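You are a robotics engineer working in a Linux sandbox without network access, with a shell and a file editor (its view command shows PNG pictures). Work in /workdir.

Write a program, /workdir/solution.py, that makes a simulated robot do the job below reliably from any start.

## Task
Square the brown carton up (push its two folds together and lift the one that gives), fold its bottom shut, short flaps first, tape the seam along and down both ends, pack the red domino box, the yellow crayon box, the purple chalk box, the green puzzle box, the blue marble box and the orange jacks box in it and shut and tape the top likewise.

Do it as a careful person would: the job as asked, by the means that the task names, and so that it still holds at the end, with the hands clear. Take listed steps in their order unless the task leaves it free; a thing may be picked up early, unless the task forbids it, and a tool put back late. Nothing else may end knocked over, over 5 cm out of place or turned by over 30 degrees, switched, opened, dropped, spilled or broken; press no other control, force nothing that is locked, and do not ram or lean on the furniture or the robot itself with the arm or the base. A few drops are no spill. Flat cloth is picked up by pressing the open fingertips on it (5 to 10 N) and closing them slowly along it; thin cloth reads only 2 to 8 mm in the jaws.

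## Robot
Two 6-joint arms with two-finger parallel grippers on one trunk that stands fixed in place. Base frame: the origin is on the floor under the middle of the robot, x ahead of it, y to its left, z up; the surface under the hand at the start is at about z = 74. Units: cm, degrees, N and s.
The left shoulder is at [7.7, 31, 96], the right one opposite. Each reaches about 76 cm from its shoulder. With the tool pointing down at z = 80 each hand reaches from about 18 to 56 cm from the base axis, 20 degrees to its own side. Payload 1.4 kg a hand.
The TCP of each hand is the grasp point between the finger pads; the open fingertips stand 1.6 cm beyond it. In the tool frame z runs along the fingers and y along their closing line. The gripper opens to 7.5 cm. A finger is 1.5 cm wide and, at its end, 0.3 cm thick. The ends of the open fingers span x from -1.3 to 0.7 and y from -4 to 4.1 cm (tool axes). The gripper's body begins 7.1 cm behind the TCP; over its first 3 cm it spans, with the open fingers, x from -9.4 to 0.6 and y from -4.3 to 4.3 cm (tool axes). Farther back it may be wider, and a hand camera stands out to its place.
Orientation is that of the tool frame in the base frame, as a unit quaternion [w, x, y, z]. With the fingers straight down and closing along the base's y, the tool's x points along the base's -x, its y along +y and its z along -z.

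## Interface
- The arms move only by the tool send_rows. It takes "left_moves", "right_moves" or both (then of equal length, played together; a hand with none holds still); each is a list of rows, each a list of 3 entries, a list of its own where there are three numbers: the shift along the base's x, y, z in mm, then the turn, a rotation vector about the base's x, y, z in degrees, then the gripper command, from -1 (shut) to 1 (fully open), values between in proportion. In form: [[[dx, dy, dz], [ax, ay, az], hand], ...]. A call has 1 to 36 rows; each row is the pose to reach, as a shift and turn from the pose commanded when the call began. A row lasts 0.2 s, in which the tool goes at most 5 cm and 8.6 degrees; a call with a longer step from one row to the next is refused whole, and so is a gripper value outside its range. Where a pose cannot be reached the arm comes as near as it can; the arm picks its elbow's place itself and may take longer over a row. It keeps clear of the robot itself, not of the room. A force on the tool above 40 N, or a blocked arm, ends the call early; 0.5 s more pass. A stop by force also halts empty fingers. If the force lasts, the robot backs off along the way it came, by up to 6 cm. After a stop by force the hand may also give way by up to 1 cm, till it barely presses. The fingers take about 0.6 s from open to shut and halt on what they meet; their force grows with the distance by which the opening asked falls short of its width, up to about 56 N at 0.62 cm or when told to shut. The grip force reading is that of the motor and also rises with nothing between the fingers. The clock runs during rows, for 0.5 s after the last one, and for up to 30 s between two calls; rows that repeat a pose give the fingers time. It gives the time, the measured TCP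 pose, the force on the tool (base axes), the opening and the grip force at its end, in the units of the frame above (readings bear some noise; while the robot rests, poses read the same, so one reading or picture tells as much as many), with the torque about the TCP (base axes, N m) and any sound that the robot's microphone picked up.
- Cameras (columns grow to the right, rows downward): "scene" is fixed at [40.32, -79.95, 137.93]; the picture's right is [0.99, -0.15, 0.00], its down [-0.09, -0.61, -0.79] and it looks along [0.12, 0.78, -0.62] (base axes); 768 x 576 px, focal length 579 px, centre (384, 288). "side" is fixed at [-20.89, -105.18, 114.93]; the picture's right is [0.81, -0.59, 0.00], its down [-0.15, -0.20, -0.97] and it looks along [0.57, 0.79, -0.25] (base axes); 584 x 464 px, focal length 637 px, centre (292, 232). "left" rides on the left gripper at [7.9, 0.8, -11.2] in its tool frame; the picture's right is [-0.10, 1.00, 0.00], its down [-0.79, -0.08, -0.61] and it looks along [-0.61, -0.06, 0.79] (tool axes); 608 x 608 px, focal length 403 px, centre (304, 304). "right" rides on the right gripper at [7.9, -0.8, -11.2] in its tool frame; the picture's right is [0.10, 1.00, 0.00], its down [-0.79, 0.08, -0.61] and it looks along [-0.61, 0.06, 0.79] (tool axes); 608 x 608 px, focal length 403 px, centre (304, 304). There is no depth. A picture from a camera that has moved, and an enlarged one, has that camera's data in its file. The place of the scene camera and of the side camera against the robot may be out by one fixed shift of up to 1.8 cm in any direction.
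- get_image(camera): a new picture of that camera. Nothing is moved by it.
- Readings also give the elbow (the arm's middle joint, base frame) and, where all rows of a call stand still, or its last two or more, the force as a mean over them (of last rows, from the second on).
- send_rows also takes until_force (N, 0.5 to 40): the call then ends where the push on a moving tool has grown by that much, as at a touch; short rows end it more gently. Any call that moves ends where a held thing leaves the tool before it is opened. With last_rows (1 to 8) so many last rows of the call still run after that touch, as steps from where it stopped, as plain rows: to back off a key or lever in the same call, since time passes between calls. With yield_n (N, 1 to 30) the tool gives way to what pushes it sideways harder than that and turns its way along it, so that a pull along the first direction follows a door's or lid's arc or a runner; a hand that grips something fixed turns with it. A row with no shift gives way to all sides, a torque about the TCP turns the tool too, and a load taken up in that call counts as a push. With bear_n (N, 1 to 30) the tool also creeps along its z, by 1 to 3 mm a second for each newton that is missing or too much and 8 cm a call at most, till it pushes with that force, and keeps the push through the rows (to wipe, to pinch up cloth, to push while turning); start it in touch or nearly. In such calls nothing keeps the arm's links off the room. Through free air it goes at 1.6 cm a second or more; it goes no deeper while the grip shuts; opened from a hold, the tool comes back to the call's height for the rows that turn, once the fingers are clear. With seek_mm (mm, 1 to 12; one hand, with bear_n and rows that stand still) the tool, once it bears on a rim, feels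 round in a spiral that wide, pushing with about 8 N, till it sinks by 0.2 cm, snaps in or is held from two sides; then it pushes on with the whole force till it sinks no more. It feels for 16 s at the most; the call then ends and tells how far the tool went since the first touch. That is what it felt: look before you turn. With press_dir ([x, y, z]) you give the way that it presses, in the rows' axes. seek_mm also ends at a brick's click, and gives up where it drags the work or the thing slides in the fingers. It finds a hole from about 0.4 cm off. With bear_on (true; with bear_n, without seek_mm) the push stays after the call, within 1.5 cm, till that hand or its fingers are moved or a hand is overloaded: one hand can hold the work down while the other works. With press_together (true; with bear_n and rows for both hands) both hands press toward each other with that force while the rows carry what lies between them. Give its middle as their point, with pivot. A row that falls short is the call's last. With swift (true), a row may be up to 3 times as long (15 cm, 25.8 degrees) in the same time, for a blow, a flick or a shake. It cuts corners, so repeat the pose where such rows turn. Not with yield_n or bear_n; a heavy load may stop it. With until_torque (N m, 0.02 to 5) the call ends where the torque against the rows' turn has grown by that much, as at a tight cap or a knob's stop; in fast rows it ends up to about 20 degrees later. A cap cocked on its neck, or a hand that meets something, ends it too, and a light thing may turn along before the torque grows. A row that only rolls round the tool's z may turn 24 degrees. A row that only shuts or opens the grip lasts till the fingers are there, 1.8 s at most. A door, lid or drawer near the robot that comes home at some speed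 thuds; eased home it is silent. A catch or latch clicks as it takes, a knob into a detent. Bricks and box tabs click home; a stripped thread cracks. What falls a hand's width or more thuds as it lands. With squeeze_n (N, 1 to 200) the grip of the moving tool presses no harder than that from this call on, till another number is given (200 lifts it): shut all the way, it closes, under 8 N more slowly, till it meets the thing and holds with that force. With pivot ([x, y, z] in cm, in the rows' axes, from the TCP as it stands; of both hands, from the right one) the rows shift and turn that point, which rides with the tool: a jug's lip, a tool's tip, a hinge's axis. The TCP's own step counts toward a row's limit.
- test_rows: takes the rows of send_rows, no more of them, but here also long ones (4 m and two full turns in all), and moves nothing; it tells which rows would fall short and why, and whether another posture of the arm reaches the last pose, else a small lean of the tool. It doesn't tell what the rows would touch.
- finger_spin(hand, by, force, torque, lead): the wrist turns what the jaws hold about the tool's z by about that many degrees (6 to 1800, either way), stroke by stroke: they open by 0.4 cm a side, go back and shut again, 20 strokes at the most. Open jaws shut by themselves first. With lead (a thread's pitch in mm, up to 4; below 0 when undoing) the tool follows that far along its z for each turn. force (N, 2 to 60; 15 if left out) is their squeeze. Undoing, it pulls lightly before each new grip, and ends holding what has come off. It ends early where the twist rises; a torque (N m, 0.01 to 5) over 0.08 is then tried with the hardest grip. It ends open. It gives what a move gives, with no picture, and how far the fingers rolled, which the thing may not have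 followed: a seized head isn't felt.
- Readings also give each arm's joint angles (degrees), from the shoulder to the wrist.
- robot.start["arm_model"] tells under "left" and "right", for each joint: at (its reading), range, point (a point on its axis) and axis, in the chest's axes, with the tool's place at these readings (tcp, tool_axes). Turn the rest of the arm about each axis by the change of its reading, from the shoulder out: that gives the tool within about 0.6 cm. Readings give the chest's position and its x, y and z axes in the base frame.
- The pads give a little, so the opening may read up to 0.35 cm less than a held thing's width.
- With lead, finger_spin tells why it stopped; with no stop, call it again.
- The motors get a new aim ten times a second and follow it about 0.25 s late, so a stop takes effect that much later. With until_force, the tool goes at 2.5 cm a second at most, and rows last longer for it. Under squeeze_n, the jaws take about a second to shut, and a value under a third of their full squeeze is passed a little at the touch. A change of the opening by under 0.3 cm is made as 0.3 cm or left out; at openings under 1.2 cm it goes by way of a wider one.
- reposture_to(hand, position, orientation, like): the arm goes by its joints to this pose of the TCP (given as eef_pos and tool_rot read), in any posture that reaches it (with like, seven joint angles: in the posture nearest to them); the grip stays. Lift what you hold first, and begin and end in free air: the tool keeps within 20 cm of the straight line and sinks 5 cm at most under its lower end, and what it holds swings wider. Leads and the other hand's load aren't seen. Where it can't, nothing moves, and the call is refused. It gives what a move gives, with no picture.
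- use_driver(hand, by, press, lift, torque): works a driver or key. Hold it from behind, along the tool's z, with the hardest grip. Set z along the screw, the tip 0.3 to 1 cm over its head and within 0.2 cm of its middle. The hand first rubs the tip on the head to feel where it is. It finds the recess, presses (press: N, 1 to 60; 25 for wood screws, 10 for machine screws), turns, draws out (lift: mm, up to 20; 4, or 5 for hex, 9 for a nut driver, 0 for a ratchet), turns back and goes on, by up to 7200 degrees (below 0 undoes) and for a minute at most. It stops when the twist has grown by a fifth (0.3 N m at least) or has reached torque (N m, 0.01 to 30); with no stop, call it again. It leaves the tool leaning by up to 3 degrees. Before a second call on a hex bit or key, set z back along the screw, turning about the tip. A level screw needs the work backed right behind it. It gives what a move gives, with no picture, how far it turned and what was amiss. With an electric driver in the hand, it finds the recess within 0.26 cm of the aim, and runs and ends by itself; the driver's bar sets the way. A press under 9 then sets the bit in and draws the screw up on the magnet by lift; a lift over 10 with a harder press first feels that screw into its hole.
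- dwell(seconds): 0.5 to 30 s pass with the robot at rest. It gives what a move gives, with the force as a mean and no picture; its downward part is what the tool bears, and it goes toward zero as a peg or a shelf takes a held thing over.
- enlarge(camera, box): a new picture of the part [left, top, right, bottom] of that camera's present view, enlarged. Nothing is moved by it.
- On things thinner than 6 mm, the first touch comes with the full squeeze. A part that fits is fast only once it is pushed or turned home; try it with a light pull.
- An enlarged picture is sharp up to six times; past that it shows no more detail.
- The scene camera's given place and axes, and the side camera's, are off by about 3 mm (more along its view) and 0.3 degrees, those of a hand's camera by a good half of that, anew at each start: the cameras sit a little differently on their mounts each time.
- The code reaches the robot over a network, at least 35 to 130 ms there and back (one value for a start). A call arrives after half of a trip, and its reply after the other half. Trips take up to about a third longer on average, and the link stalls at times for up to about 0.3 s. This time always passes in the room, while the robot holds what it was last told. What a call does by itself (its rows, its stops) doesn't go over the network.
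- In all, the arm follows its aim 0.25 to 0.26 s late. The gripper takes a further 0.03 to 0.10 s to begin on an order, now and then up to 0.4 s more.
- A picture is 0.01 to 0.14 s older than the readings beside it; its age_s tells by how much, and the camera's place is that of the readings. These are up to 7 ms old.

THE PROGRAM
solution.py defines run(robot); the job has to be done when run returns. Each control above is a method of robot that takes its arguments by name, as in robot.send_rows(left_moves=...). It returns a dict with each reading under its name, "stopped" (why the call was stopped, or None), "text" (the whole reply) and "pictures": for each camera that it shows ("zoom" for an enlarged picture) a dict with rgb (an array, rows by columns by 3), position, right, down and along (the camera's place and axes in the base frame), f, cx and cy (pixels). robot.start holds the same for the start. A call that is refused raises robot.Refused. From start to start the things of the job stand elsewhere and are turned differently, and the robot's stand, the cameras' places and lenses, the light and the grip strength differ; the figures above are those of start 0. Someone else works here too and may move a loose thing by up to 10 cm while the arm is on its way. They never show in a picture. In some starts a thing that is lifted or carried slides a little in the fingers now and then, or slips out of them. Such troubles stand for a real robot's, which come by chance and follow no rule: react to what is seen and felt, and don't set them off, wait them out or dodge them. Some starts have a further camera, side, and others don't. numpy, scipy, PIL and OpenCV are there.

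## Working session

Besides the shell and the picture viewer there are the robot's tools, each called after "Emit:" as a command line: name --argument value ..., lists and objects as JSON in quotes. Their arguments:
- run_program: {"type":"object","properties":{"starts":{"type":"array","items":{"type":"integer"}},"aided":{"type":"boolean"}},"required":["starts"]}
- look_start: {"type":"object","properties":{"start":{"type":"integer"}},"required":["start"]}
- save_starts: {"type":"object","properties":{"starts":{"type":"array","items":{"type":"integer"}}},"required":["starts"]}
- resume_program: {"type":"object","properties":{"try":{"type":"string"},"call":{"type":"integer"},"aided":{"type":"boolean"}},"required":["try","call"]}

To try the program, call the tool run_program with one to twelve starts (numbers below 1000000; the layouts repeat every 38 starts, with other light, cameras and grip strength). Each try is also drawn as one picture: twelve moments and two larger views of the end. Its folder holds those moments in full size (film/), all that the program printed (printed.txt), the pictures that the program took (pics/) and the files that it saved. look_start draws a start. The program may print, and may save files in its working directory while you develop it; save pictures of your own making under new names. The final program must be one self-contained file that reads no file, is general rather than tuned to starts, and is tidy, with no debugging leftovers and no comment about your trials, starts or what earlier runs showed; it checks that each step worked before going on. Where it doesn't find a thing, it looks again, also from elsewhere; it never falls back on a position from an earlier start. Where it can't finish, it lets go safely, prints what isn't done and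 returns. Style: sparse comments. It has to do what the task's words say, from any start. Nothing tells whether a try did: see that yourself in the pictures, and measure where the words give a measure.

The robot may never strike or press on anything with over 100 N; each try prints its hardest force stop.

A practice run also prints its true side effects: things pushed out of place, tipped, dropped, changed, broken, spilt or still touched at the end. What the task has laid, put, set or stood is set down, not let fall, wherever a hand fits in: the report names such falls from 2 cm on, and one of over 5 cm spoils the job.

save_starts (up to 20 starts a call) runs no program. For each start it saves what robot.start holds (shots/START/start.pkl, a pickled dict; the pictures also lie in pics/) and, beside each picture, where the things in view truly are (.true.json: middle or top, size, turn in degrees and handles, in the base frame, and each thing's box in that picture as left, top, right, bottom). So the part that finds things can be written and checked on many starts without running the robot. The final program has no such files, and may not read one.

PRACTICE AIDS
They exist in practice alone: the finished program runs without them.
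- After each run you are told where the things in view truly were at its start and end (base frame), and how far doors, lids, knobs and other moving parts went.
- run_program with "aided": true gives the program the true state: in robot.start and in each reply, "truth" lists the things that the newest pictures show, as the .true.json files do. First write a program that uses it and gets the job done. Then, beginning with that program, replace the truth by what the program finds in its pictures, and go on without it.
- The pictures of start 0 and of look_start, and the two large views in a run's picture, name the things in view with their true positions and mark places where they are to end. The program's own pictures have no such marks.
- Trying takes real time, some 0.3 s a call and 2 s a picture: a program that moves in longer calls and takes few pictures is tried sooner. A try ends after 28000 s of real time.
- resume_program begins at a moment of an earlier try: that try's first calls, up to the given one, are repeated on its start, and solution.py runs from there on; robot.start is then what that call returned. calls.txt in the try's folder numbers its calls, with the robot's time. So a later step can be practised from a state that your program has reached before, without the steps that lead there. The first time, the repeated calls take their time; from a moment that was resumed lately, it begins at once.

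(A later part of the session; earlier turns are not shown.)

```bash
cd /workdir && cat src2/i_job.py
```

```text
# ---------------------------------------------------------------- the job

LYING, UPRIGHT = carton(-180, 90, SHUT, OPEN), carton(90, 90, SHUT, OPEN)
# where in the carton each toy's inner lower edge is set down
SLOTS = {"red": (-5, 1.5, 0.7), "yellow": (-5, -2.1, 1.4), "purple": (5, -2.1, 1.4), "green": (5, 1.5, 0.7),
         "blue": (0, -1.7, 3.4), "orange": (0, 1.5, 4.3)}


class Job(Gunner):
    """The steps of the job."""

    inside = dict.fromkeys(TOYS, 0.0)

    def make_room(self):
        """Chooses the place to work at, and clears it and the carton's way there."""
        edge = max(next((x for x in range(10, 50) if self.table.inset([(x, y, TABLE)]) > 0), 32) for y in (-8, -20))
        self.spot = vec(np.clip(edge + 11, 43, 49), -13)
        start, end = self.where("carton"), placed(*(self.spot - (0, 11)), -90)
        self.zones = [block((-22.5, 22.5), (-14, 14), (-1, 9), None, blend(start, end, t)) for t in np.linspace(0, 1, 5)]
        self.zones.append(block((-16.5, 20), (-14.5, 14.5), (-1, 9), None, placed(*self.spot, -90)))
        self.stage_gun()
        for name in sorted(TOYS, key=lambda n: self.where(n)[0, 3]):
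            rim = apply(self.where(name), self.things[name][0].rows[:, 0])
            if any(zone.outside(rim).min() < 0 for zone in self.zones):
                self.move_toy(name, lambda: self.waiting_places(name))
        self.zones = self.zones[-2:]

    def waiting_places(self, name):
        places = self.free_places(name, np.arange(24, 66, 3), np.arange(-4, 42, 3), (-60, -20, 20, 90), self.zones)
        base = self.bot.arm["left"].base
        places.sort(key=lambda p: max(45, np.linalg.norm(p[1][:3, 3] - base)) / 8 - min(p[0], 4.5) + abs(p[1][1, 0]))
        return [T for room, T in places[:60] if room > 1]

    def see_sleeve(self, guess, angles, reach):
        """Finds the carton on its long wall, and the angle of its end walls; the guess is for the lower wall's middle."""
        def attempt(views, angle, T, reach):
            return locate(views, carton(0, angle), T @ pose((WIDE * cosd(angle), 0, 0)), reach, 2 * reach)

        self.bot.stand_back(apply(guess, carton(0).corners[::3]))
        views = [self.bot.view("scene", guess[:3, 3] + 6 * Z, 30)]
        seen = max((attempt(views, a, guess, reach) for a in angles), key=lambda s: s.merit)
        for step in (6, 3, 1):
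            wall = seen.shape.wall
            T = seen.T @ pose((-WIDE * cosd(wall), 0, 0))
            others = [attempt(views, a, T, 0.5) for a in (wall - step, wall + step) if a > 1]
            seen = max([seen] + others, key=lambda s: s.merit)
        self.things["carton"] = seen.shape, seen.T
        if not seen.sure:
            self.see_carton([carton(0, a) for a in (2, 25, 50, 70, 90, 110)], reach=4, free=HANDS)
        return self.things["carton"][0].wall

    def square(self):
        """Holds the left fold, and lifts the right one up and over, far enough for the creases to take."""
        bot, beyond = self.bot, 138
        for _ in range(4):
            shape, T = self.things["carton"]
            wall = self.see_sleeve(T @ pose((-WIDE * cosd(shape.wall), 0, 0)), (2, 25, 50, 70, 90), 3)
            if abs(wall - 90) <= 5:
                return
            if wall < 8:
                self.things["carton"] = FLAT, self.where("carton")
                self.lay_out(self.spot - (0, 11))
            elif wall > 50:
                beyond += 1.2 * (90 - wall)
            self.raise_fold(beyond)
        raise Failure("the carton does not stay square")

    def raise_fold(self, beyond):
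        bot, (shape, T) = self.bot, self.things["carton"]
        C = T @ pose((-WIDE * cosd(shape.wall), 0, 0))
        u, v = C[:3, 0], C[:3, 1]

        def finger(x, z, lean):
            return reaching(apply(C, (x, 0, z)), aim(leaning(u, lean), -v))

        def fold_at(angle, lean=28):
            deep = np.interp(angle, (2, 30), (0, 1))
            T = finger(LONG + 2 * WIDE * cosd(angle) + 0.5 * deep + slack, floor + 2 * WIDE * sind(angle), lean)
            return shifted(T, T[:3, 2] * (0.3 + 1.2 * deep))

        slack = floor = 0.0
        flat = shape.wall < 8
        bot.jaws(left=0, right=0, rows=2)
        self.approach(left=finger(-12.5, 6, 36), right=finger(28.5, 6, 28) if flat else shifted(fold_at(shape.wall), 3 * (u + Z)))
        bot.move(left=finger(-12.5, 1.2, 36), right=finger(28.5, 1.2, 28) if flat else shifted(fold_at(shape.wall), 2 * u), step=1.5)
        bot.settle(*HANDS)
        if flat:
            bot.move(left=finger(-12.5, 0, 36), right=finger(28.5, 0, 28), push=each(-3 * Z), rows=3)
            floor, low = bot.miss("right")[2], bot.miss("left")[2]
            bot.move(right=finger(28.5, floor + 0.3, 28), push={"right": 0 * Z}, rows=2)
            bot.settle("right", within=0.15)
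            bot.move(left=finger(-11, low, 36), right=finger(26, floor + 0.3, 28), rows=4,
                     push={"left": 4 * u - 3 * Z, "right": -4 * u})
            bot.press(left=9 * u - 3 * Z, right=-9 * u)
            stay, slack = bot.miss("left") @ u, bot.miss("right") @ u
            expect(abs(slack - stay) < 3, "the fingers have missed the carton's folds")
            bot.move(left=finger(stay - 11, low, 36), right=finger(26 + slack, floor + 2.8, 28), step=0.7)
            most = 27 * bot.arm["left"].strength(bot.goal("left"), 27 * u - 3 * Z)
            bot.press(left=most * u - 3 * Z, right=-most * u, rows=8)
        else:
            stay, low, most = 0.0, 0.0, 8.0
            bot.move(left=finger(-12.5, 0, 36), push={"left": -3 * Z}, rows=3)
            bot.move(left=finger(-11, 0, 36), right=fold_at(shape.wall), rows=4)
        for angle, force in ((20, most), (30, 14), (45, 8), (60, 4), (75, 2), (88, 2)):
            if angle > shape.wall:
                bot.move(right=fold_at(angle), push={"left": force * u - 3 * Z, "right": -force * u}, step=1.0)
                expect(np.linalg.norm(bot.miss("right")) < 4, "the fold does not rise")
        bot.move(right=fold_at(97, 45), left=finger(stay - 11, low, 42), push={"right": -2 * u - 2 * Z}, step=1)
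        bot.press(right=-1.5 * u - 9 * Z)
        bot.move(left=[finger(-13, 1, 42), finger(-18, 5, 42), finger(-27, 10, 42)], push={"left": 0 * Z})
        for angle, lean, force in ((110, 40, 8), (122, 30, 6), (beyond, 20, 6)):
            bot.move(right=fold_at(min(angle, beyond), lean), push={"right": -u - force * Z}, step=1.0)
        bot.robot.dwell(seconds=6)
        bot.move(right=[fold_at(a, 25) for a in (125, 110, 95) if a < beyond], push={"right": -2 * Z}, step=1.5)
        bot.move(right=[shifted(fold_at(80, 25), 2 * u + Z), shifted(fold_at(80, 25), 5 * (u + Z))], push={"right": 0 * Z})
        self.things["carton"] = carton(0), shifted(C, -3 * u)

    def tumble(self, offset, after, place, quarter=90):
        """Clamps the end walls between three fingertips, lifts the carton and rolls its near side up."""
        bot, (before, T) = self.bot, self.things["carton"]
        start = T @ pose(before.middle * Z + offset)
        end = placed(*place, -90) @ pose(after.middle * Z, rot(X, -quarter)) @ pose(offset)
        corners = apply(inv(start) @ T, before.corners)
        low = min((corners @ rot(X, -a)[2]).min() for a in np.linspace(0, quarter, 7))
        lifted = [shifted(F, (TABLE + 1.8 - low - F[2, 3]) * Z) for F in (start, end)]
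        frames = [start] + [blend(*lifted, t) for t in np.linspace(0, 1, 7)] + [end]

        def grip(tilt, spin):
            toward = rot(X, -spin) @ Y
            return reaching(-(LONG + 0.3) * X, aim(X * cosd(tilt) + toward * sind(tilt), toward), vec(-1.3, 0, 1.6))

        def merit(G):
            room = min(self.clearance(apply(F @ G, outline(6.0)), ["carton"]) for F in (start, end))
            return min(bot.arm["left"].margin(*(F @ G for F in frames)) / 6, room, 2.5) + (start @ G)[2, 2] / 9

        G = max((grip(*angles) for angles in product((16, 22, 29, 35), (20, 28, 35, 43, 50))), key=merit)
        expect(merit(G) > 0, "the left hand has no room beside the carton")

        def hands(F, out, up=0.0):
            u, v = F[:3, 0], np.cross(Z, F[:3, 0])
            R = aim(leaning(-u, 45), -v * cosd(15) + (Z - u) * sind(15) * sind(45))
            right = reaching(F[:3, 3] + u * (LONG + 0.3 + out) + up * Z, R, vec(0.7, 0, 1.6))
            return {"left": shifted(F @ G, up * Z - out * u), "right": right}

        def squeeze(F):
            return {"left": 5.5 * F[:3, 0], "right": -5.5 * F[:3, 0]}

        bot.jaws(left=5.6, right=0, rows=2)
        self.approach(**hands(start, 4, 2))
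        bot.move(**hands(start, 1.2))
        bot.settle(*HANDS)
        bot.move(**hands(start, 0), push=squeeze(start), rows=6)
        out = (bot.miss("right") - bot.miss("left")) @ start[:3, 0] / 2
        expect(abs(out) < 1.5, "the fingers have missed the carton's end walls")
        bot.move(**hands(frames[1], out), step=1.0)
        bot.move(**{h: [hands(F, out)[h] for F in frames[2:-1]] for h in HANDS}, push=squeeze(end), step=1, turn=3.5)
        bot.move(**hands(end, out, -0.3), step=0.6)
        bot.move(**hands(end, 1.5, -0.3), push=each(0 * Z), rows=6)
        bot.move(**hands(end, 4.5, 2))
        self.see_carton([after, before], placed(*place, -90), 3, 8, HANDS)
        expect(self.things["carton"][0] is after, "the carton has not turned over")

    def set_on_end(self, after, place):
        """Pinches the upper long flap of the lying carton, and rolls the carton onto its far end."""
        bot, arm, (before, T) = self.bot, self.bot.arm["left"], self.things["carton"]
        far, near = before.corners[:, 1].max(), before.corners[:, 1].min()
        pivots = T @ pose(far * Y), placed(*place, -90) @ pose(-(WIDE + BOARD) * Y)
        frames = [shifted(blend(*pivots, t * t), min(1.5, 9 * t, 9 - 9 * t) * Z) @ pose(R=rot(X, -90 * t)) @ pose(-far * Y)
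                  for t in np.linspace(0, 1, 10)]

        def pinch(x, lean, deep):
            R = aim(Y * cosd(lean) + X * sind(lean), Y * sind(lean) - X * cosd(lean))
            return reaching((x, near + deep, 2 * WIDE + 1.5 * BOARD), R, vec(-0.3, 0, 1.2))

        def before_edge(G):
            return shifted(G, (near - 2.6 - G[1, 3]) * Y - X)

        def merit(G):
            room, q = before.clearance(apply(G, outline(3.0))).min(), arm.ik(T @ before_edge(G))[0]
            margins = [arm.margin(T @ G) + 8, arm.margin(frames[-1] @ shifted(G, -4.5 * Y)), 5 * arm.from_trunk(q) + 6]
            return min(*margins, 6, 30 * room - 9) + G[1, 3] - near - abs(G[0, 3]) / 2

        G = max((pinch(*p) for p in product((1, 0, -2, -4), (45, 52, 60, 68), (2.6, 3.2, 4))), key=merit)
        clear = before_edge(G)
        log('  pinch', G[:3, 3], merit(G), arm.from_trunk(arm.ik(T @ clear)[0]))
        bot.jaws(left=4.5, rows=2)
        self.approach(left=T @ clear)
        bot.settle("left")
        bot.move(left=T @ G, step=1.2)
        bot.settle("left", tries=1)
        bot.jaws(left=0, squeeze=30, rows=6)
        held = 0.1 < bot.width("left") < 1.2
        if held:
            bot.move(left=[F @ G for F in frames[1:]] + [shifted(frames[-1] @ G, -0.2 * Z)], step=1.2, turn=4)
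        bot.jaws(left=3.5)
        bot.move(left=frames[-1 if held else 0] @ clear, step=1.5)
        self.see_carton([after, before], placed(*place, -90), 3, 8, HANDS)
        expect(self.things["carton"][0] is after, "the carton has not come to stand")

    def stand(self):
        if self.things["carton"][0].roll == 0:
            self.slide(self.spot - (0, 5), within=(6, 10))
            self.set_on_end(carton(-90), self.spot)

    def upper(self, near, short, far):
        """The standing carton's shape, with these angles of the flaps that are up."""
        if self.things["carton"][0].roll < 0:
            shape = carton(-90, 90, (near, short, far, short), OPEN)
        else:
            shape = carton(90, 90, SHUT, (far, short, near, short))
        shape.flaps = near, short, far
        return shape

    def hinges(self):
        shape, T = self.things["carton"]
        return shifted(T, (shape.middle + HINGE - 0.1) * Z)

    def spread_long_flaps(self, most):
        """Bends both long flaps outward, so that the short ones can pass between them."""
        bot, B = self.bot, self.hinges()
        u, v = B[:3, 0], B[:3, 1]

        def inside(hand, angle, up=0.0):
            s = bot.arm[hand].side
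            p = apply(B, (-1.5 * s, -s * (WIDE - 0.8 + 6 * sind(angle)), 5.7 * cosd(angle) + up))
            return reaching(p, aim(leaning(s * u, 40), -s * u))

        bot.jaws(left=0, right=0, rows=2)
        self.approach(**both(inside, -20, 5))
        bot.settle(*HANDS, tries=2)
        bot.move(**both(inside, -20), step=1.5)
        force = 2.0
        for angle in np.linspace(0, most, 4):
            bot.move(**both(inside, angle), push={"left": -force * v, "right": force * v}, step=0.8, rows=3)
            force = np.clip(force + 0.8 + 0.75 * (bot.miss("left") - bot.miss("right")) @ v, 1, 9)
            snap('spread'); brief('')
        bot.move(**both(inside, -10), push=each(0 * Z), step=1)
        bot.move(**both(inside, -10, 5))
        self.see_carton(free=HANDS)

    def fold_short_flaps(self, most):
        for spread in (0, 16, 26):
            if spread:
                self.spread_long_flaps(spread)
            if self.push_short_flaps(most):
                return self.see_carton([self.upper(0, 65, 0)], reach=3)
            self.see_carton([self.upper(0, short, 0) for short in (0, 25)], reach=4, turn=10, free=HANDS)
        raise Failure("the short flaps do not fold")

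    def push_short_flaps(self, most):
        """Pushes them in against each other; tells whether they went."""
        bot, B = self.bot, self.hinges()
        u = B[:3, 0]

        def inward(hand, angle):
            return bot.arm[hand].side * u * cosd(angle) - Z * sind(angle)

        def on_flap(hand, angle, off=0.5, radius=5.8):
            s = bot.arm[hand].side
            p = apply(B, (-s * LONG, 0, -BOARD)) + radius * inward(hand, angle - 90) - off * inward(hand, angle)
            return reaching(p, aim(leaning(s * u, np.interp(angle, (0, 45, 90, 135), (56, 40, 32, 22))), -s * u))

        bot.jaws(left=5, right=5, rows=2)
        self.approach(**both(on_flap, 0, 4))
        bot.settle(*HANDS)
        bot.move(**both(on_flap, 0))
        force = 2.0
        for angle in [*range(12, most, 16), most]:
            bot.move(**both(on_flap, angle), push={h: force * inward(h, angle) for h in HANDS}, step=1)
            lags = [-bot.miss(h) @ inward(h, angle) for h in HANDS]
            if np.mean(lags) > 1.6 or max(lags) > 2.8:
                break
            force = np.clip(force + 1.5 * np.mean(lags) + 0.3, 1, 8)
        back = [a for a in (90, 60) if a < angle] or [angle]
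        bot.move(**{h: [on_flap(h, a) for a in back] for h in HANDS}, push=each(0 * Z), step=1.5)
        bot.move(**(both(on_flap, 30, 2, 9) if angle > 70 else both(on_flap, 0, 3, 7)))
        return angle > 100

    def fold_far_flap(self, ajar):
        """Both hands pinch it at its root and turn it in; the right hand ends pressing it down."""
        bot, B = self.bot, self.hinges()
        u, v = B[:3, 0], B[:3, 1]

        def pinch(hand, angle, radius, x=5.8, lean=32, beyond=0.0, back=0.0, off=0.0, tilt=None):
            s = bot.arm[hand].side
            R = rot(u, angle if tilt is None else tilt) @ aim(leaning(s * u, lean), -s * u)
            p = apply(B, (-s * x, WIDE + beyond, 0)) + rot(u, angle) @ (radius * Z + off * v)
            return reaching(p - back * R[:, 2], R)

        def end_grip(angle, back=0.0):
            return pinch("left", angle, 5.5, x=8.2, lean=74, back=back)

        def pin(angle, off):
            return pinch("right", angle, 5.5, x=1.5, lean=45, off=off, tilt=5)

        if ajar < 20:
            bot.jaws(left=6, right=6)
            bot.move(**both(pinch, 15, 10.5, beyond=2.2))
            bot.settle(*HANDS)
            bot.move(**both(pinch, 15, 5, beyond=1), step=1.2)
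            bot.move(**both(pinch, 15, 1.3), step=1)
            bot.settle(*HANDS, tries=1)
            bot.move(**both(pinch, 15, 0.8), opening=each(1.5), rows=6)
            bot.jaws(left=0, right=0, squeeze=25, rows=5)
            expect(all(0.1 < bot.width(h) < 1.2 for h in HANDS), "the fingers have missed the far flap")
            bot.move(**both(pinch, 51, 0.8), push=each(-2.5 * Z), turn=3)
            bot.move(left=bot.goal("left"), opening={"left": 2}, push={"left": 0 * Z, "right": -5 * Z}, rows=3)
            bot.move(left=[pinch("left", 51, 4, x=7.5, lean=45), end_grip(51)], step=1.2, turn=5)
        else:
            bot.jaws(left=3.5)
            self.approach(left=end_grip(ajar, 6), right=shifted(pin(73, 4), 5 * Z))
            bot.settle("left")
            bot.move(left=end_grip(ajar), step=1.2)
        bot.settle("left", tries=1)
        bot.jaws(left=0, squeeze=25, rows=5)
        expect(0.1 < bot.width("left") < 1.2, "the fingers have missed the far flap's end")
        bot.press(left=-6 * Z, right=0 * Z)
        if ajar < 20:
            bot.jaws(right=2)
            bot.move(right=pinch("right", 51, 0.8, back=10), step=1.5)
        bot.move(left=end_grip(74), push={"left": -7 * Z}, turn=2.5)
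        bot.jaws(right=0)
        bot.move(right=[shifted(bot.goal("right"), 3 * Z), pin(73, 4)])
        bot.settle("right")
        bot.move(right=pin(73, 0.3), step=1)
        bot.press(right=-13 * Z - 1.5 * v, left=0 * Z)
        bot.move(left=shifted(end_grip(74), 1.1 * Z), opening={"left": 3}, rows=5)
        bot.move(left=shifted(end_grip(74, 5), 1.1 * Z), step=1.2)
        bot.move(right=pin(90, 0.3), push={"right": -17 * Z}, step=0.5)
        bot.move(left=shifted(end_grip(74, 5), 9 * Z))
        expect(abs(bot.miss("right")[2]) < 1.3, "the far flap is not down")
        self.see_carton([self.upper(0, 90, 90)], reach=2.5)

    def fold_near_flap(self):
        """The left hand pushes it over, and ends pressing on both long flaps."""
        bot, B = self.bot, self.hinges()
        u, v, arm = B[:3, 0], B[:3, 1], bot.arm["left"]
        pinned, drift, more = bot.miss("right") @ v, 0.0, 0.0

        def on_flap(angle, off=0.0):
            R = rot(u, np.interp(angle, (0, 90), (20, 0))) @ aim(leaning(u, 40), -u)
            arm.tip = vec(0.5, -1.8 * np.sign(R[:, 1] @ v), 1.6)
            return reaching(apply(B, (-3, drift - WIDE, 0)) + rot(u, -angle) @ (5.9 * Z - (0.4 + off) * v), R, arm.tip)

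        bot.jaws(left=3.6)
        bot.travel("left", shifted(on_flap(0, 1.5), 5 * Z))
        bot.settle("left")
        bot.move(left=on_flap(0, 1.5), step=1.5)
        for angle, force in ((0, 1), (10, 3.5), (20, 5.5), (32, 6.5), (45, 7.5), (60, 8.5), (75, 9.5), (90, 11)):
            way = rot(u, -angle) @ v
            push = (force + more) * way
            bot.move(left=on_flap(angle), push={"left": push, "right": -19 * Z - v * (push @ v)}, step=1, rows=3)
            drift = bot.miss("right") @ v - pinned
            more = np.clip(more - 1.5 * (bot.tip("left") - apply(on_flap(angle), arm.tip)) @ way, -1, 5)
        arm.tip = FINGERTIP
        bot.press(left=-24 * Z, right=-3 * Z)
        bot.move(right=shifted(bot.goal("right"), 5 * Z + 3 * u), push={"right": 0 * Z}, step=1)
        expect(abs(bot.tip("left")[2] - B[2, 3] - 0.7) < 1.3, "the long flaps are not down")
        self.see_carton([self.upper(90, 90, 90)], reach=2, free=["right"])

    def hold_down(self):
        """The left hand presses on the seam near its left end."""
        bot, B = self.bot, self.hinges()
        T = reaching(apply(B, (-8.3, 0, 0.4)), aim(leaning(B[:3, 0], 40), -B[:3, 0]), vec(0.5, 0, 1.6))
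        if not np.any(bot.arm["left"].push):
            bot.jaws(left=3.6, rows=2)
            self.approach(left=shifted(T, 5 * Z))
        elif gap(bot.goal("left"), T)[0] > 2.5:
            bot.move(left=shifted(bot.goal("left"), 2 * Z), push={"left": 0 * Z}, step=0.6)
        else:
            return
        bot.move(left=shifted(T, 2.2 * Z))
        bot.move(left=T, push={"left": -18 * Z}, step=0.6)

    def tape_half(self, length):
        """Tapes the right end, and sees that the tape then reaches this far along the seam."""
        bot = self.bot
        for force in (5, 6, 7):
            if not self.held:
                self.pick_gun()
            if not np.any(bot.arm["left"].push):
                self.hold_down()
            self.strip(self.hinges(), force, self.hold_down)
            self.rest_gun()
            if length > 15:
                self.let_up()
            B = self.hinges()
            close = self.glance("right", apply(B, (6, 0, -2)), 30, B[:3, 0] - 0.4 * X, 45)
            views = self.see_carton([self.upper(90, 90, 90)], reach=2, views=[close] if close else [])
            down, along = self.tape_seen(self.hinges(), views)
            if down > 4 and along > length:
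                return self.let_up()
        raise Failure("the tape does not stick")

    def let_up(self):
        if np.any(self.bot.arm["left"].push):
            self.bot.move(left=shifted(self.bot.goal("left"), 4 * Z), push={"left": 0 * Z}, step=1)
            self.see_carton(free=HANDS)

    def fold_and_tape(self):
        """Folds the upper flaps down from where they stand, and lays the first strip."""
        near, short, far = self.things["carton"][0].flaps
        self.stage_gun()
        self.slide(self.spot, within=(1.5, 4) if far < 20 else (4, 8))
        if near < 40:
            if short < 45:
                self.fold_short_flaps(120)
            self.fold_far_flap(far)
            self.fold_near_flap()
        self.tape_half(12)

    def tape_on(self):
        self.stage_gun()
        self.slide(self.spot, within=(3, 7))
        self.tape_half(20.5)

    def turn_over(self):
        if self.things["carton"][0].roll == -90:
            self.slide(self.spot, within=(4, 8))
            self.tumble(vec(0, -2.5, 1.8), LYING, self.spot + (4, -6))
        if self.things["carton"][0] is LYING:
            self.slide(self.spot + (2, -7), within=(4, 7))
            self.set_on_end(UPRIGHT, self.spot - (1, 7))

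    def way_in(self, name):
        """The toy's poses from over the carton down to its place, where it stands on its inner edge."""
        x, side = SLOTS[name][0], np.sign(SLOTS[name][1])
        last = pose(SLOTS[name], rot(X, 21 * side)) @ pose(side * TOYS[name][1] / 2 * Y)
        poses = [pose((0.4 * x, 0, 19.5)), pose((0.85 * x, 0, 9)),
                 pose(last[:3, 3] * (0.93, 0.55, 1) + 4 * Z, rot(X, 13 * side)), last]
        return [self.where("carton") @ P @ pose(R=rot(Z, 180 * (x < 0))) for P in poses]

    def stow(self, name):
        """Lowers the toy that the right hand holds into the carton, and takes the hand out."""
        bot, arm = self.bot, self.bot.arm["right"]
        self.approach(right=self.way_in(name)[0] @ arm.grip)
        way = [T @ arm.grip for T in self.way_in(name)]
        bot.creep("right", [blend(a, b, t) for a, b, ts in zip(way, way[1:], ((0.25, 0.6, 1), (1,), (0.4, 0.75))) for t in ts])
        bot.move(right=way[3], step=0.5, turn=2)
        expect(abs(bot.width("right") - TOYS[name][1]) < 0.6, f"the {name} box has left the hand")
        arm.weight = 0.0
        bot.press(right=-2 * Z, rows=3)
        bot.press(right=0 * Z, rows=1)
        bot.jaws(right=TOYS[name][1] + 0.9)
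        del self.held["right"]
        arm.carry()
        bot.move(right=[shifted(way[3], -2.2 * way[3][:3, 2] + 0.5 * Z), way[2]], step=0.9)
        bot.move(right=way[1::-1], opening={"right": 1}, step=1.8)

    def look_inside(self):
        """The toys whose colour the carton shows more of than at the last look."""
        T, before = self.where("carton"), self.inside
        view = self.glance("right", T[:3, 3] + 4 * Z, 29, T[:3, 0], 75)
        self.see_carton(reach=2, views=[view] if view else [])
        if view:
            within = (np.abs(apply(inv(self.where("carton")), CELLS)[..., :2]) < (LONG, WIDE)).all(-1)
            self.inside = {name: 0.25 * from_above(view, name, 4)[1][within].sum() for name in TOYS}
        return [name for name in TOYS if self.inside[name] > before[name] + 3]

    def find_fallen(self, name):
        shape, T = self.things["carton"]
        if name in TOYS and shape is UPRIGHT and gap(T, self.where(name))[0] < 16 and name in self.look_inside():
            del self.things[name]
        else:
            self.find(name)

    def pack(self, name):
        size = TOYS[name]
        grip, opening = toy_grip(size, 0, 24 if SLOTS[name][0] else 3, 0, 1.7), size[1] + 2

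        def handy(T):
            return max((self.ease("right", slid(T, (0, 0, turn)) @ grip, opening, [name]), turn) for turn in (0, 180))

        def places():
            T = self.where("carton")
            found = self.free_places(name, np.arange(27, 54, 3), np.arange(-11, 11, 3), (0, 30, 60, 90, -40),
                                     [block((-14, 14), (-11, 11), (-1, 9), None, T)])
            found.sort(key=lambda p: gap(p[1], placed(38, -3, 30))[0] + abs(yaw_of(p[1]) - 30) / 15 - min(p[0], 6))
            return (T for room, T in found[:80] if room > 2 and handy(T)[0] > 0.8)

        def plan():
            shape, T = self.things[name]
            ease, turn = handy(T)
            if ease < 0.2:
                raise Moved(f"the {name} box has moved")
            self.things[name] = shape, slid(T, (0, 0, turn))
            return grip, opening, np.eye(4)

        if name not in self.things:
            return
        self.slide(vec(np.clip(self.spot[0] - 4, 40, 43), -26), within=(2.5, 6))
        for _ in range(3):
            if self.things[name][0].size != size:
                self.draw_near(name)
        expect(self.things[name][0].size == size, f"the {name} box does not lie flat")
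        if handy(self.where(name))[0] < 0.6:
            self.move_toy(name, places)
        self.take("right", name, plan, TOY_SQUEEZE, size[1], TOY_WEIGHT)
        self.stow(name)
        self.look_inside()

    def recover(self):
        """Lets go, and sees how the carton has been left."""
        self.let_go()
        if self.table is None:
            return
        shape = self.things["carton"][0]
        if shape.roll == 0 and shape.wall < 8:
            shapes = [carton(0, wall) for wall in (2, 25, 50, 70, 90)]
        elif shape.roll == 0:
            shapes = [shape, carton(-90)]
        elif shape is LYING:
            shapes = [LYING, UPRIGHT]
        else:
            flaps = ((0, 0, 0), (0, 30, 0), (0, 65, 0), (0, 65, 25), (0, 70, 40), (0, 75, 53), (25, 75, 53), (53, 85, 53), (90, 90, 90))
            shapes = [shape] + [self.upper(*f) for f in flaps] + [LYING] * (shape.roll < 0 and shape.flaps[0] == 90)
        self.see_carton(shapes, reach=4, turn=12, free=HANDS)

    def persist(self, step, *args):
        """Does a step; after a mishap, puts things in order and does it again."""
        mishaps = 0.0
        while True:
            try:
                if mishaps:
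                    self.recover()
                return step(*args)
            except Failure as trouble:
                mishaps += 0.5 if isinstance(trouble, Moved) else 1
                if mishaps >= 4:
                    raise

    def steps(self):
        def seal(end):
            return [(f"folding the {end} shut", self.fold_and_tape),
                    (f"turning the carton for the {end}'s second strip", lambda: self.slide(self.spot, half_turn=True)),
                    (f"taping the {end}'s second end", self.tape_on)]

        return [("finding the carton", self.calibrate), ("finding the other things", self.survey),
                ("making room", self.make_room), ("squaring the carton", self.square), ("standing it on end", self.stand),
                *seal("bottom"), ("turning it upright", self.turn_over),
                *[(f"packing the {name} box", lambda name=name: self.pack(name)) for name in TOYS],
                *seal("top"), ("putting the tape gun back", self.return_gun)]

    def leave(self):
        """Lets go of everything, and takes the hands clear."""
        for step in (self.let_go, self.return_gun, lambda: self.bot.stand_back(BENCH)):
            try:
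                step()
            except Failure as trouble:
                print("While clearing up:", trouble)


def run(robot):
    job = Job(robot)
    steps = job.steps()
    for i, (what, step) in enumerate(steps):
        try:
            job.persist(step)
        except Failure as trouble:
            print(f"Stopped: {trouble}. Not done: {', '.join(what for what, _ in steps[i:])}.")
            break
    else:
        print("The carton is packed and taped.")
    job.leave()
```

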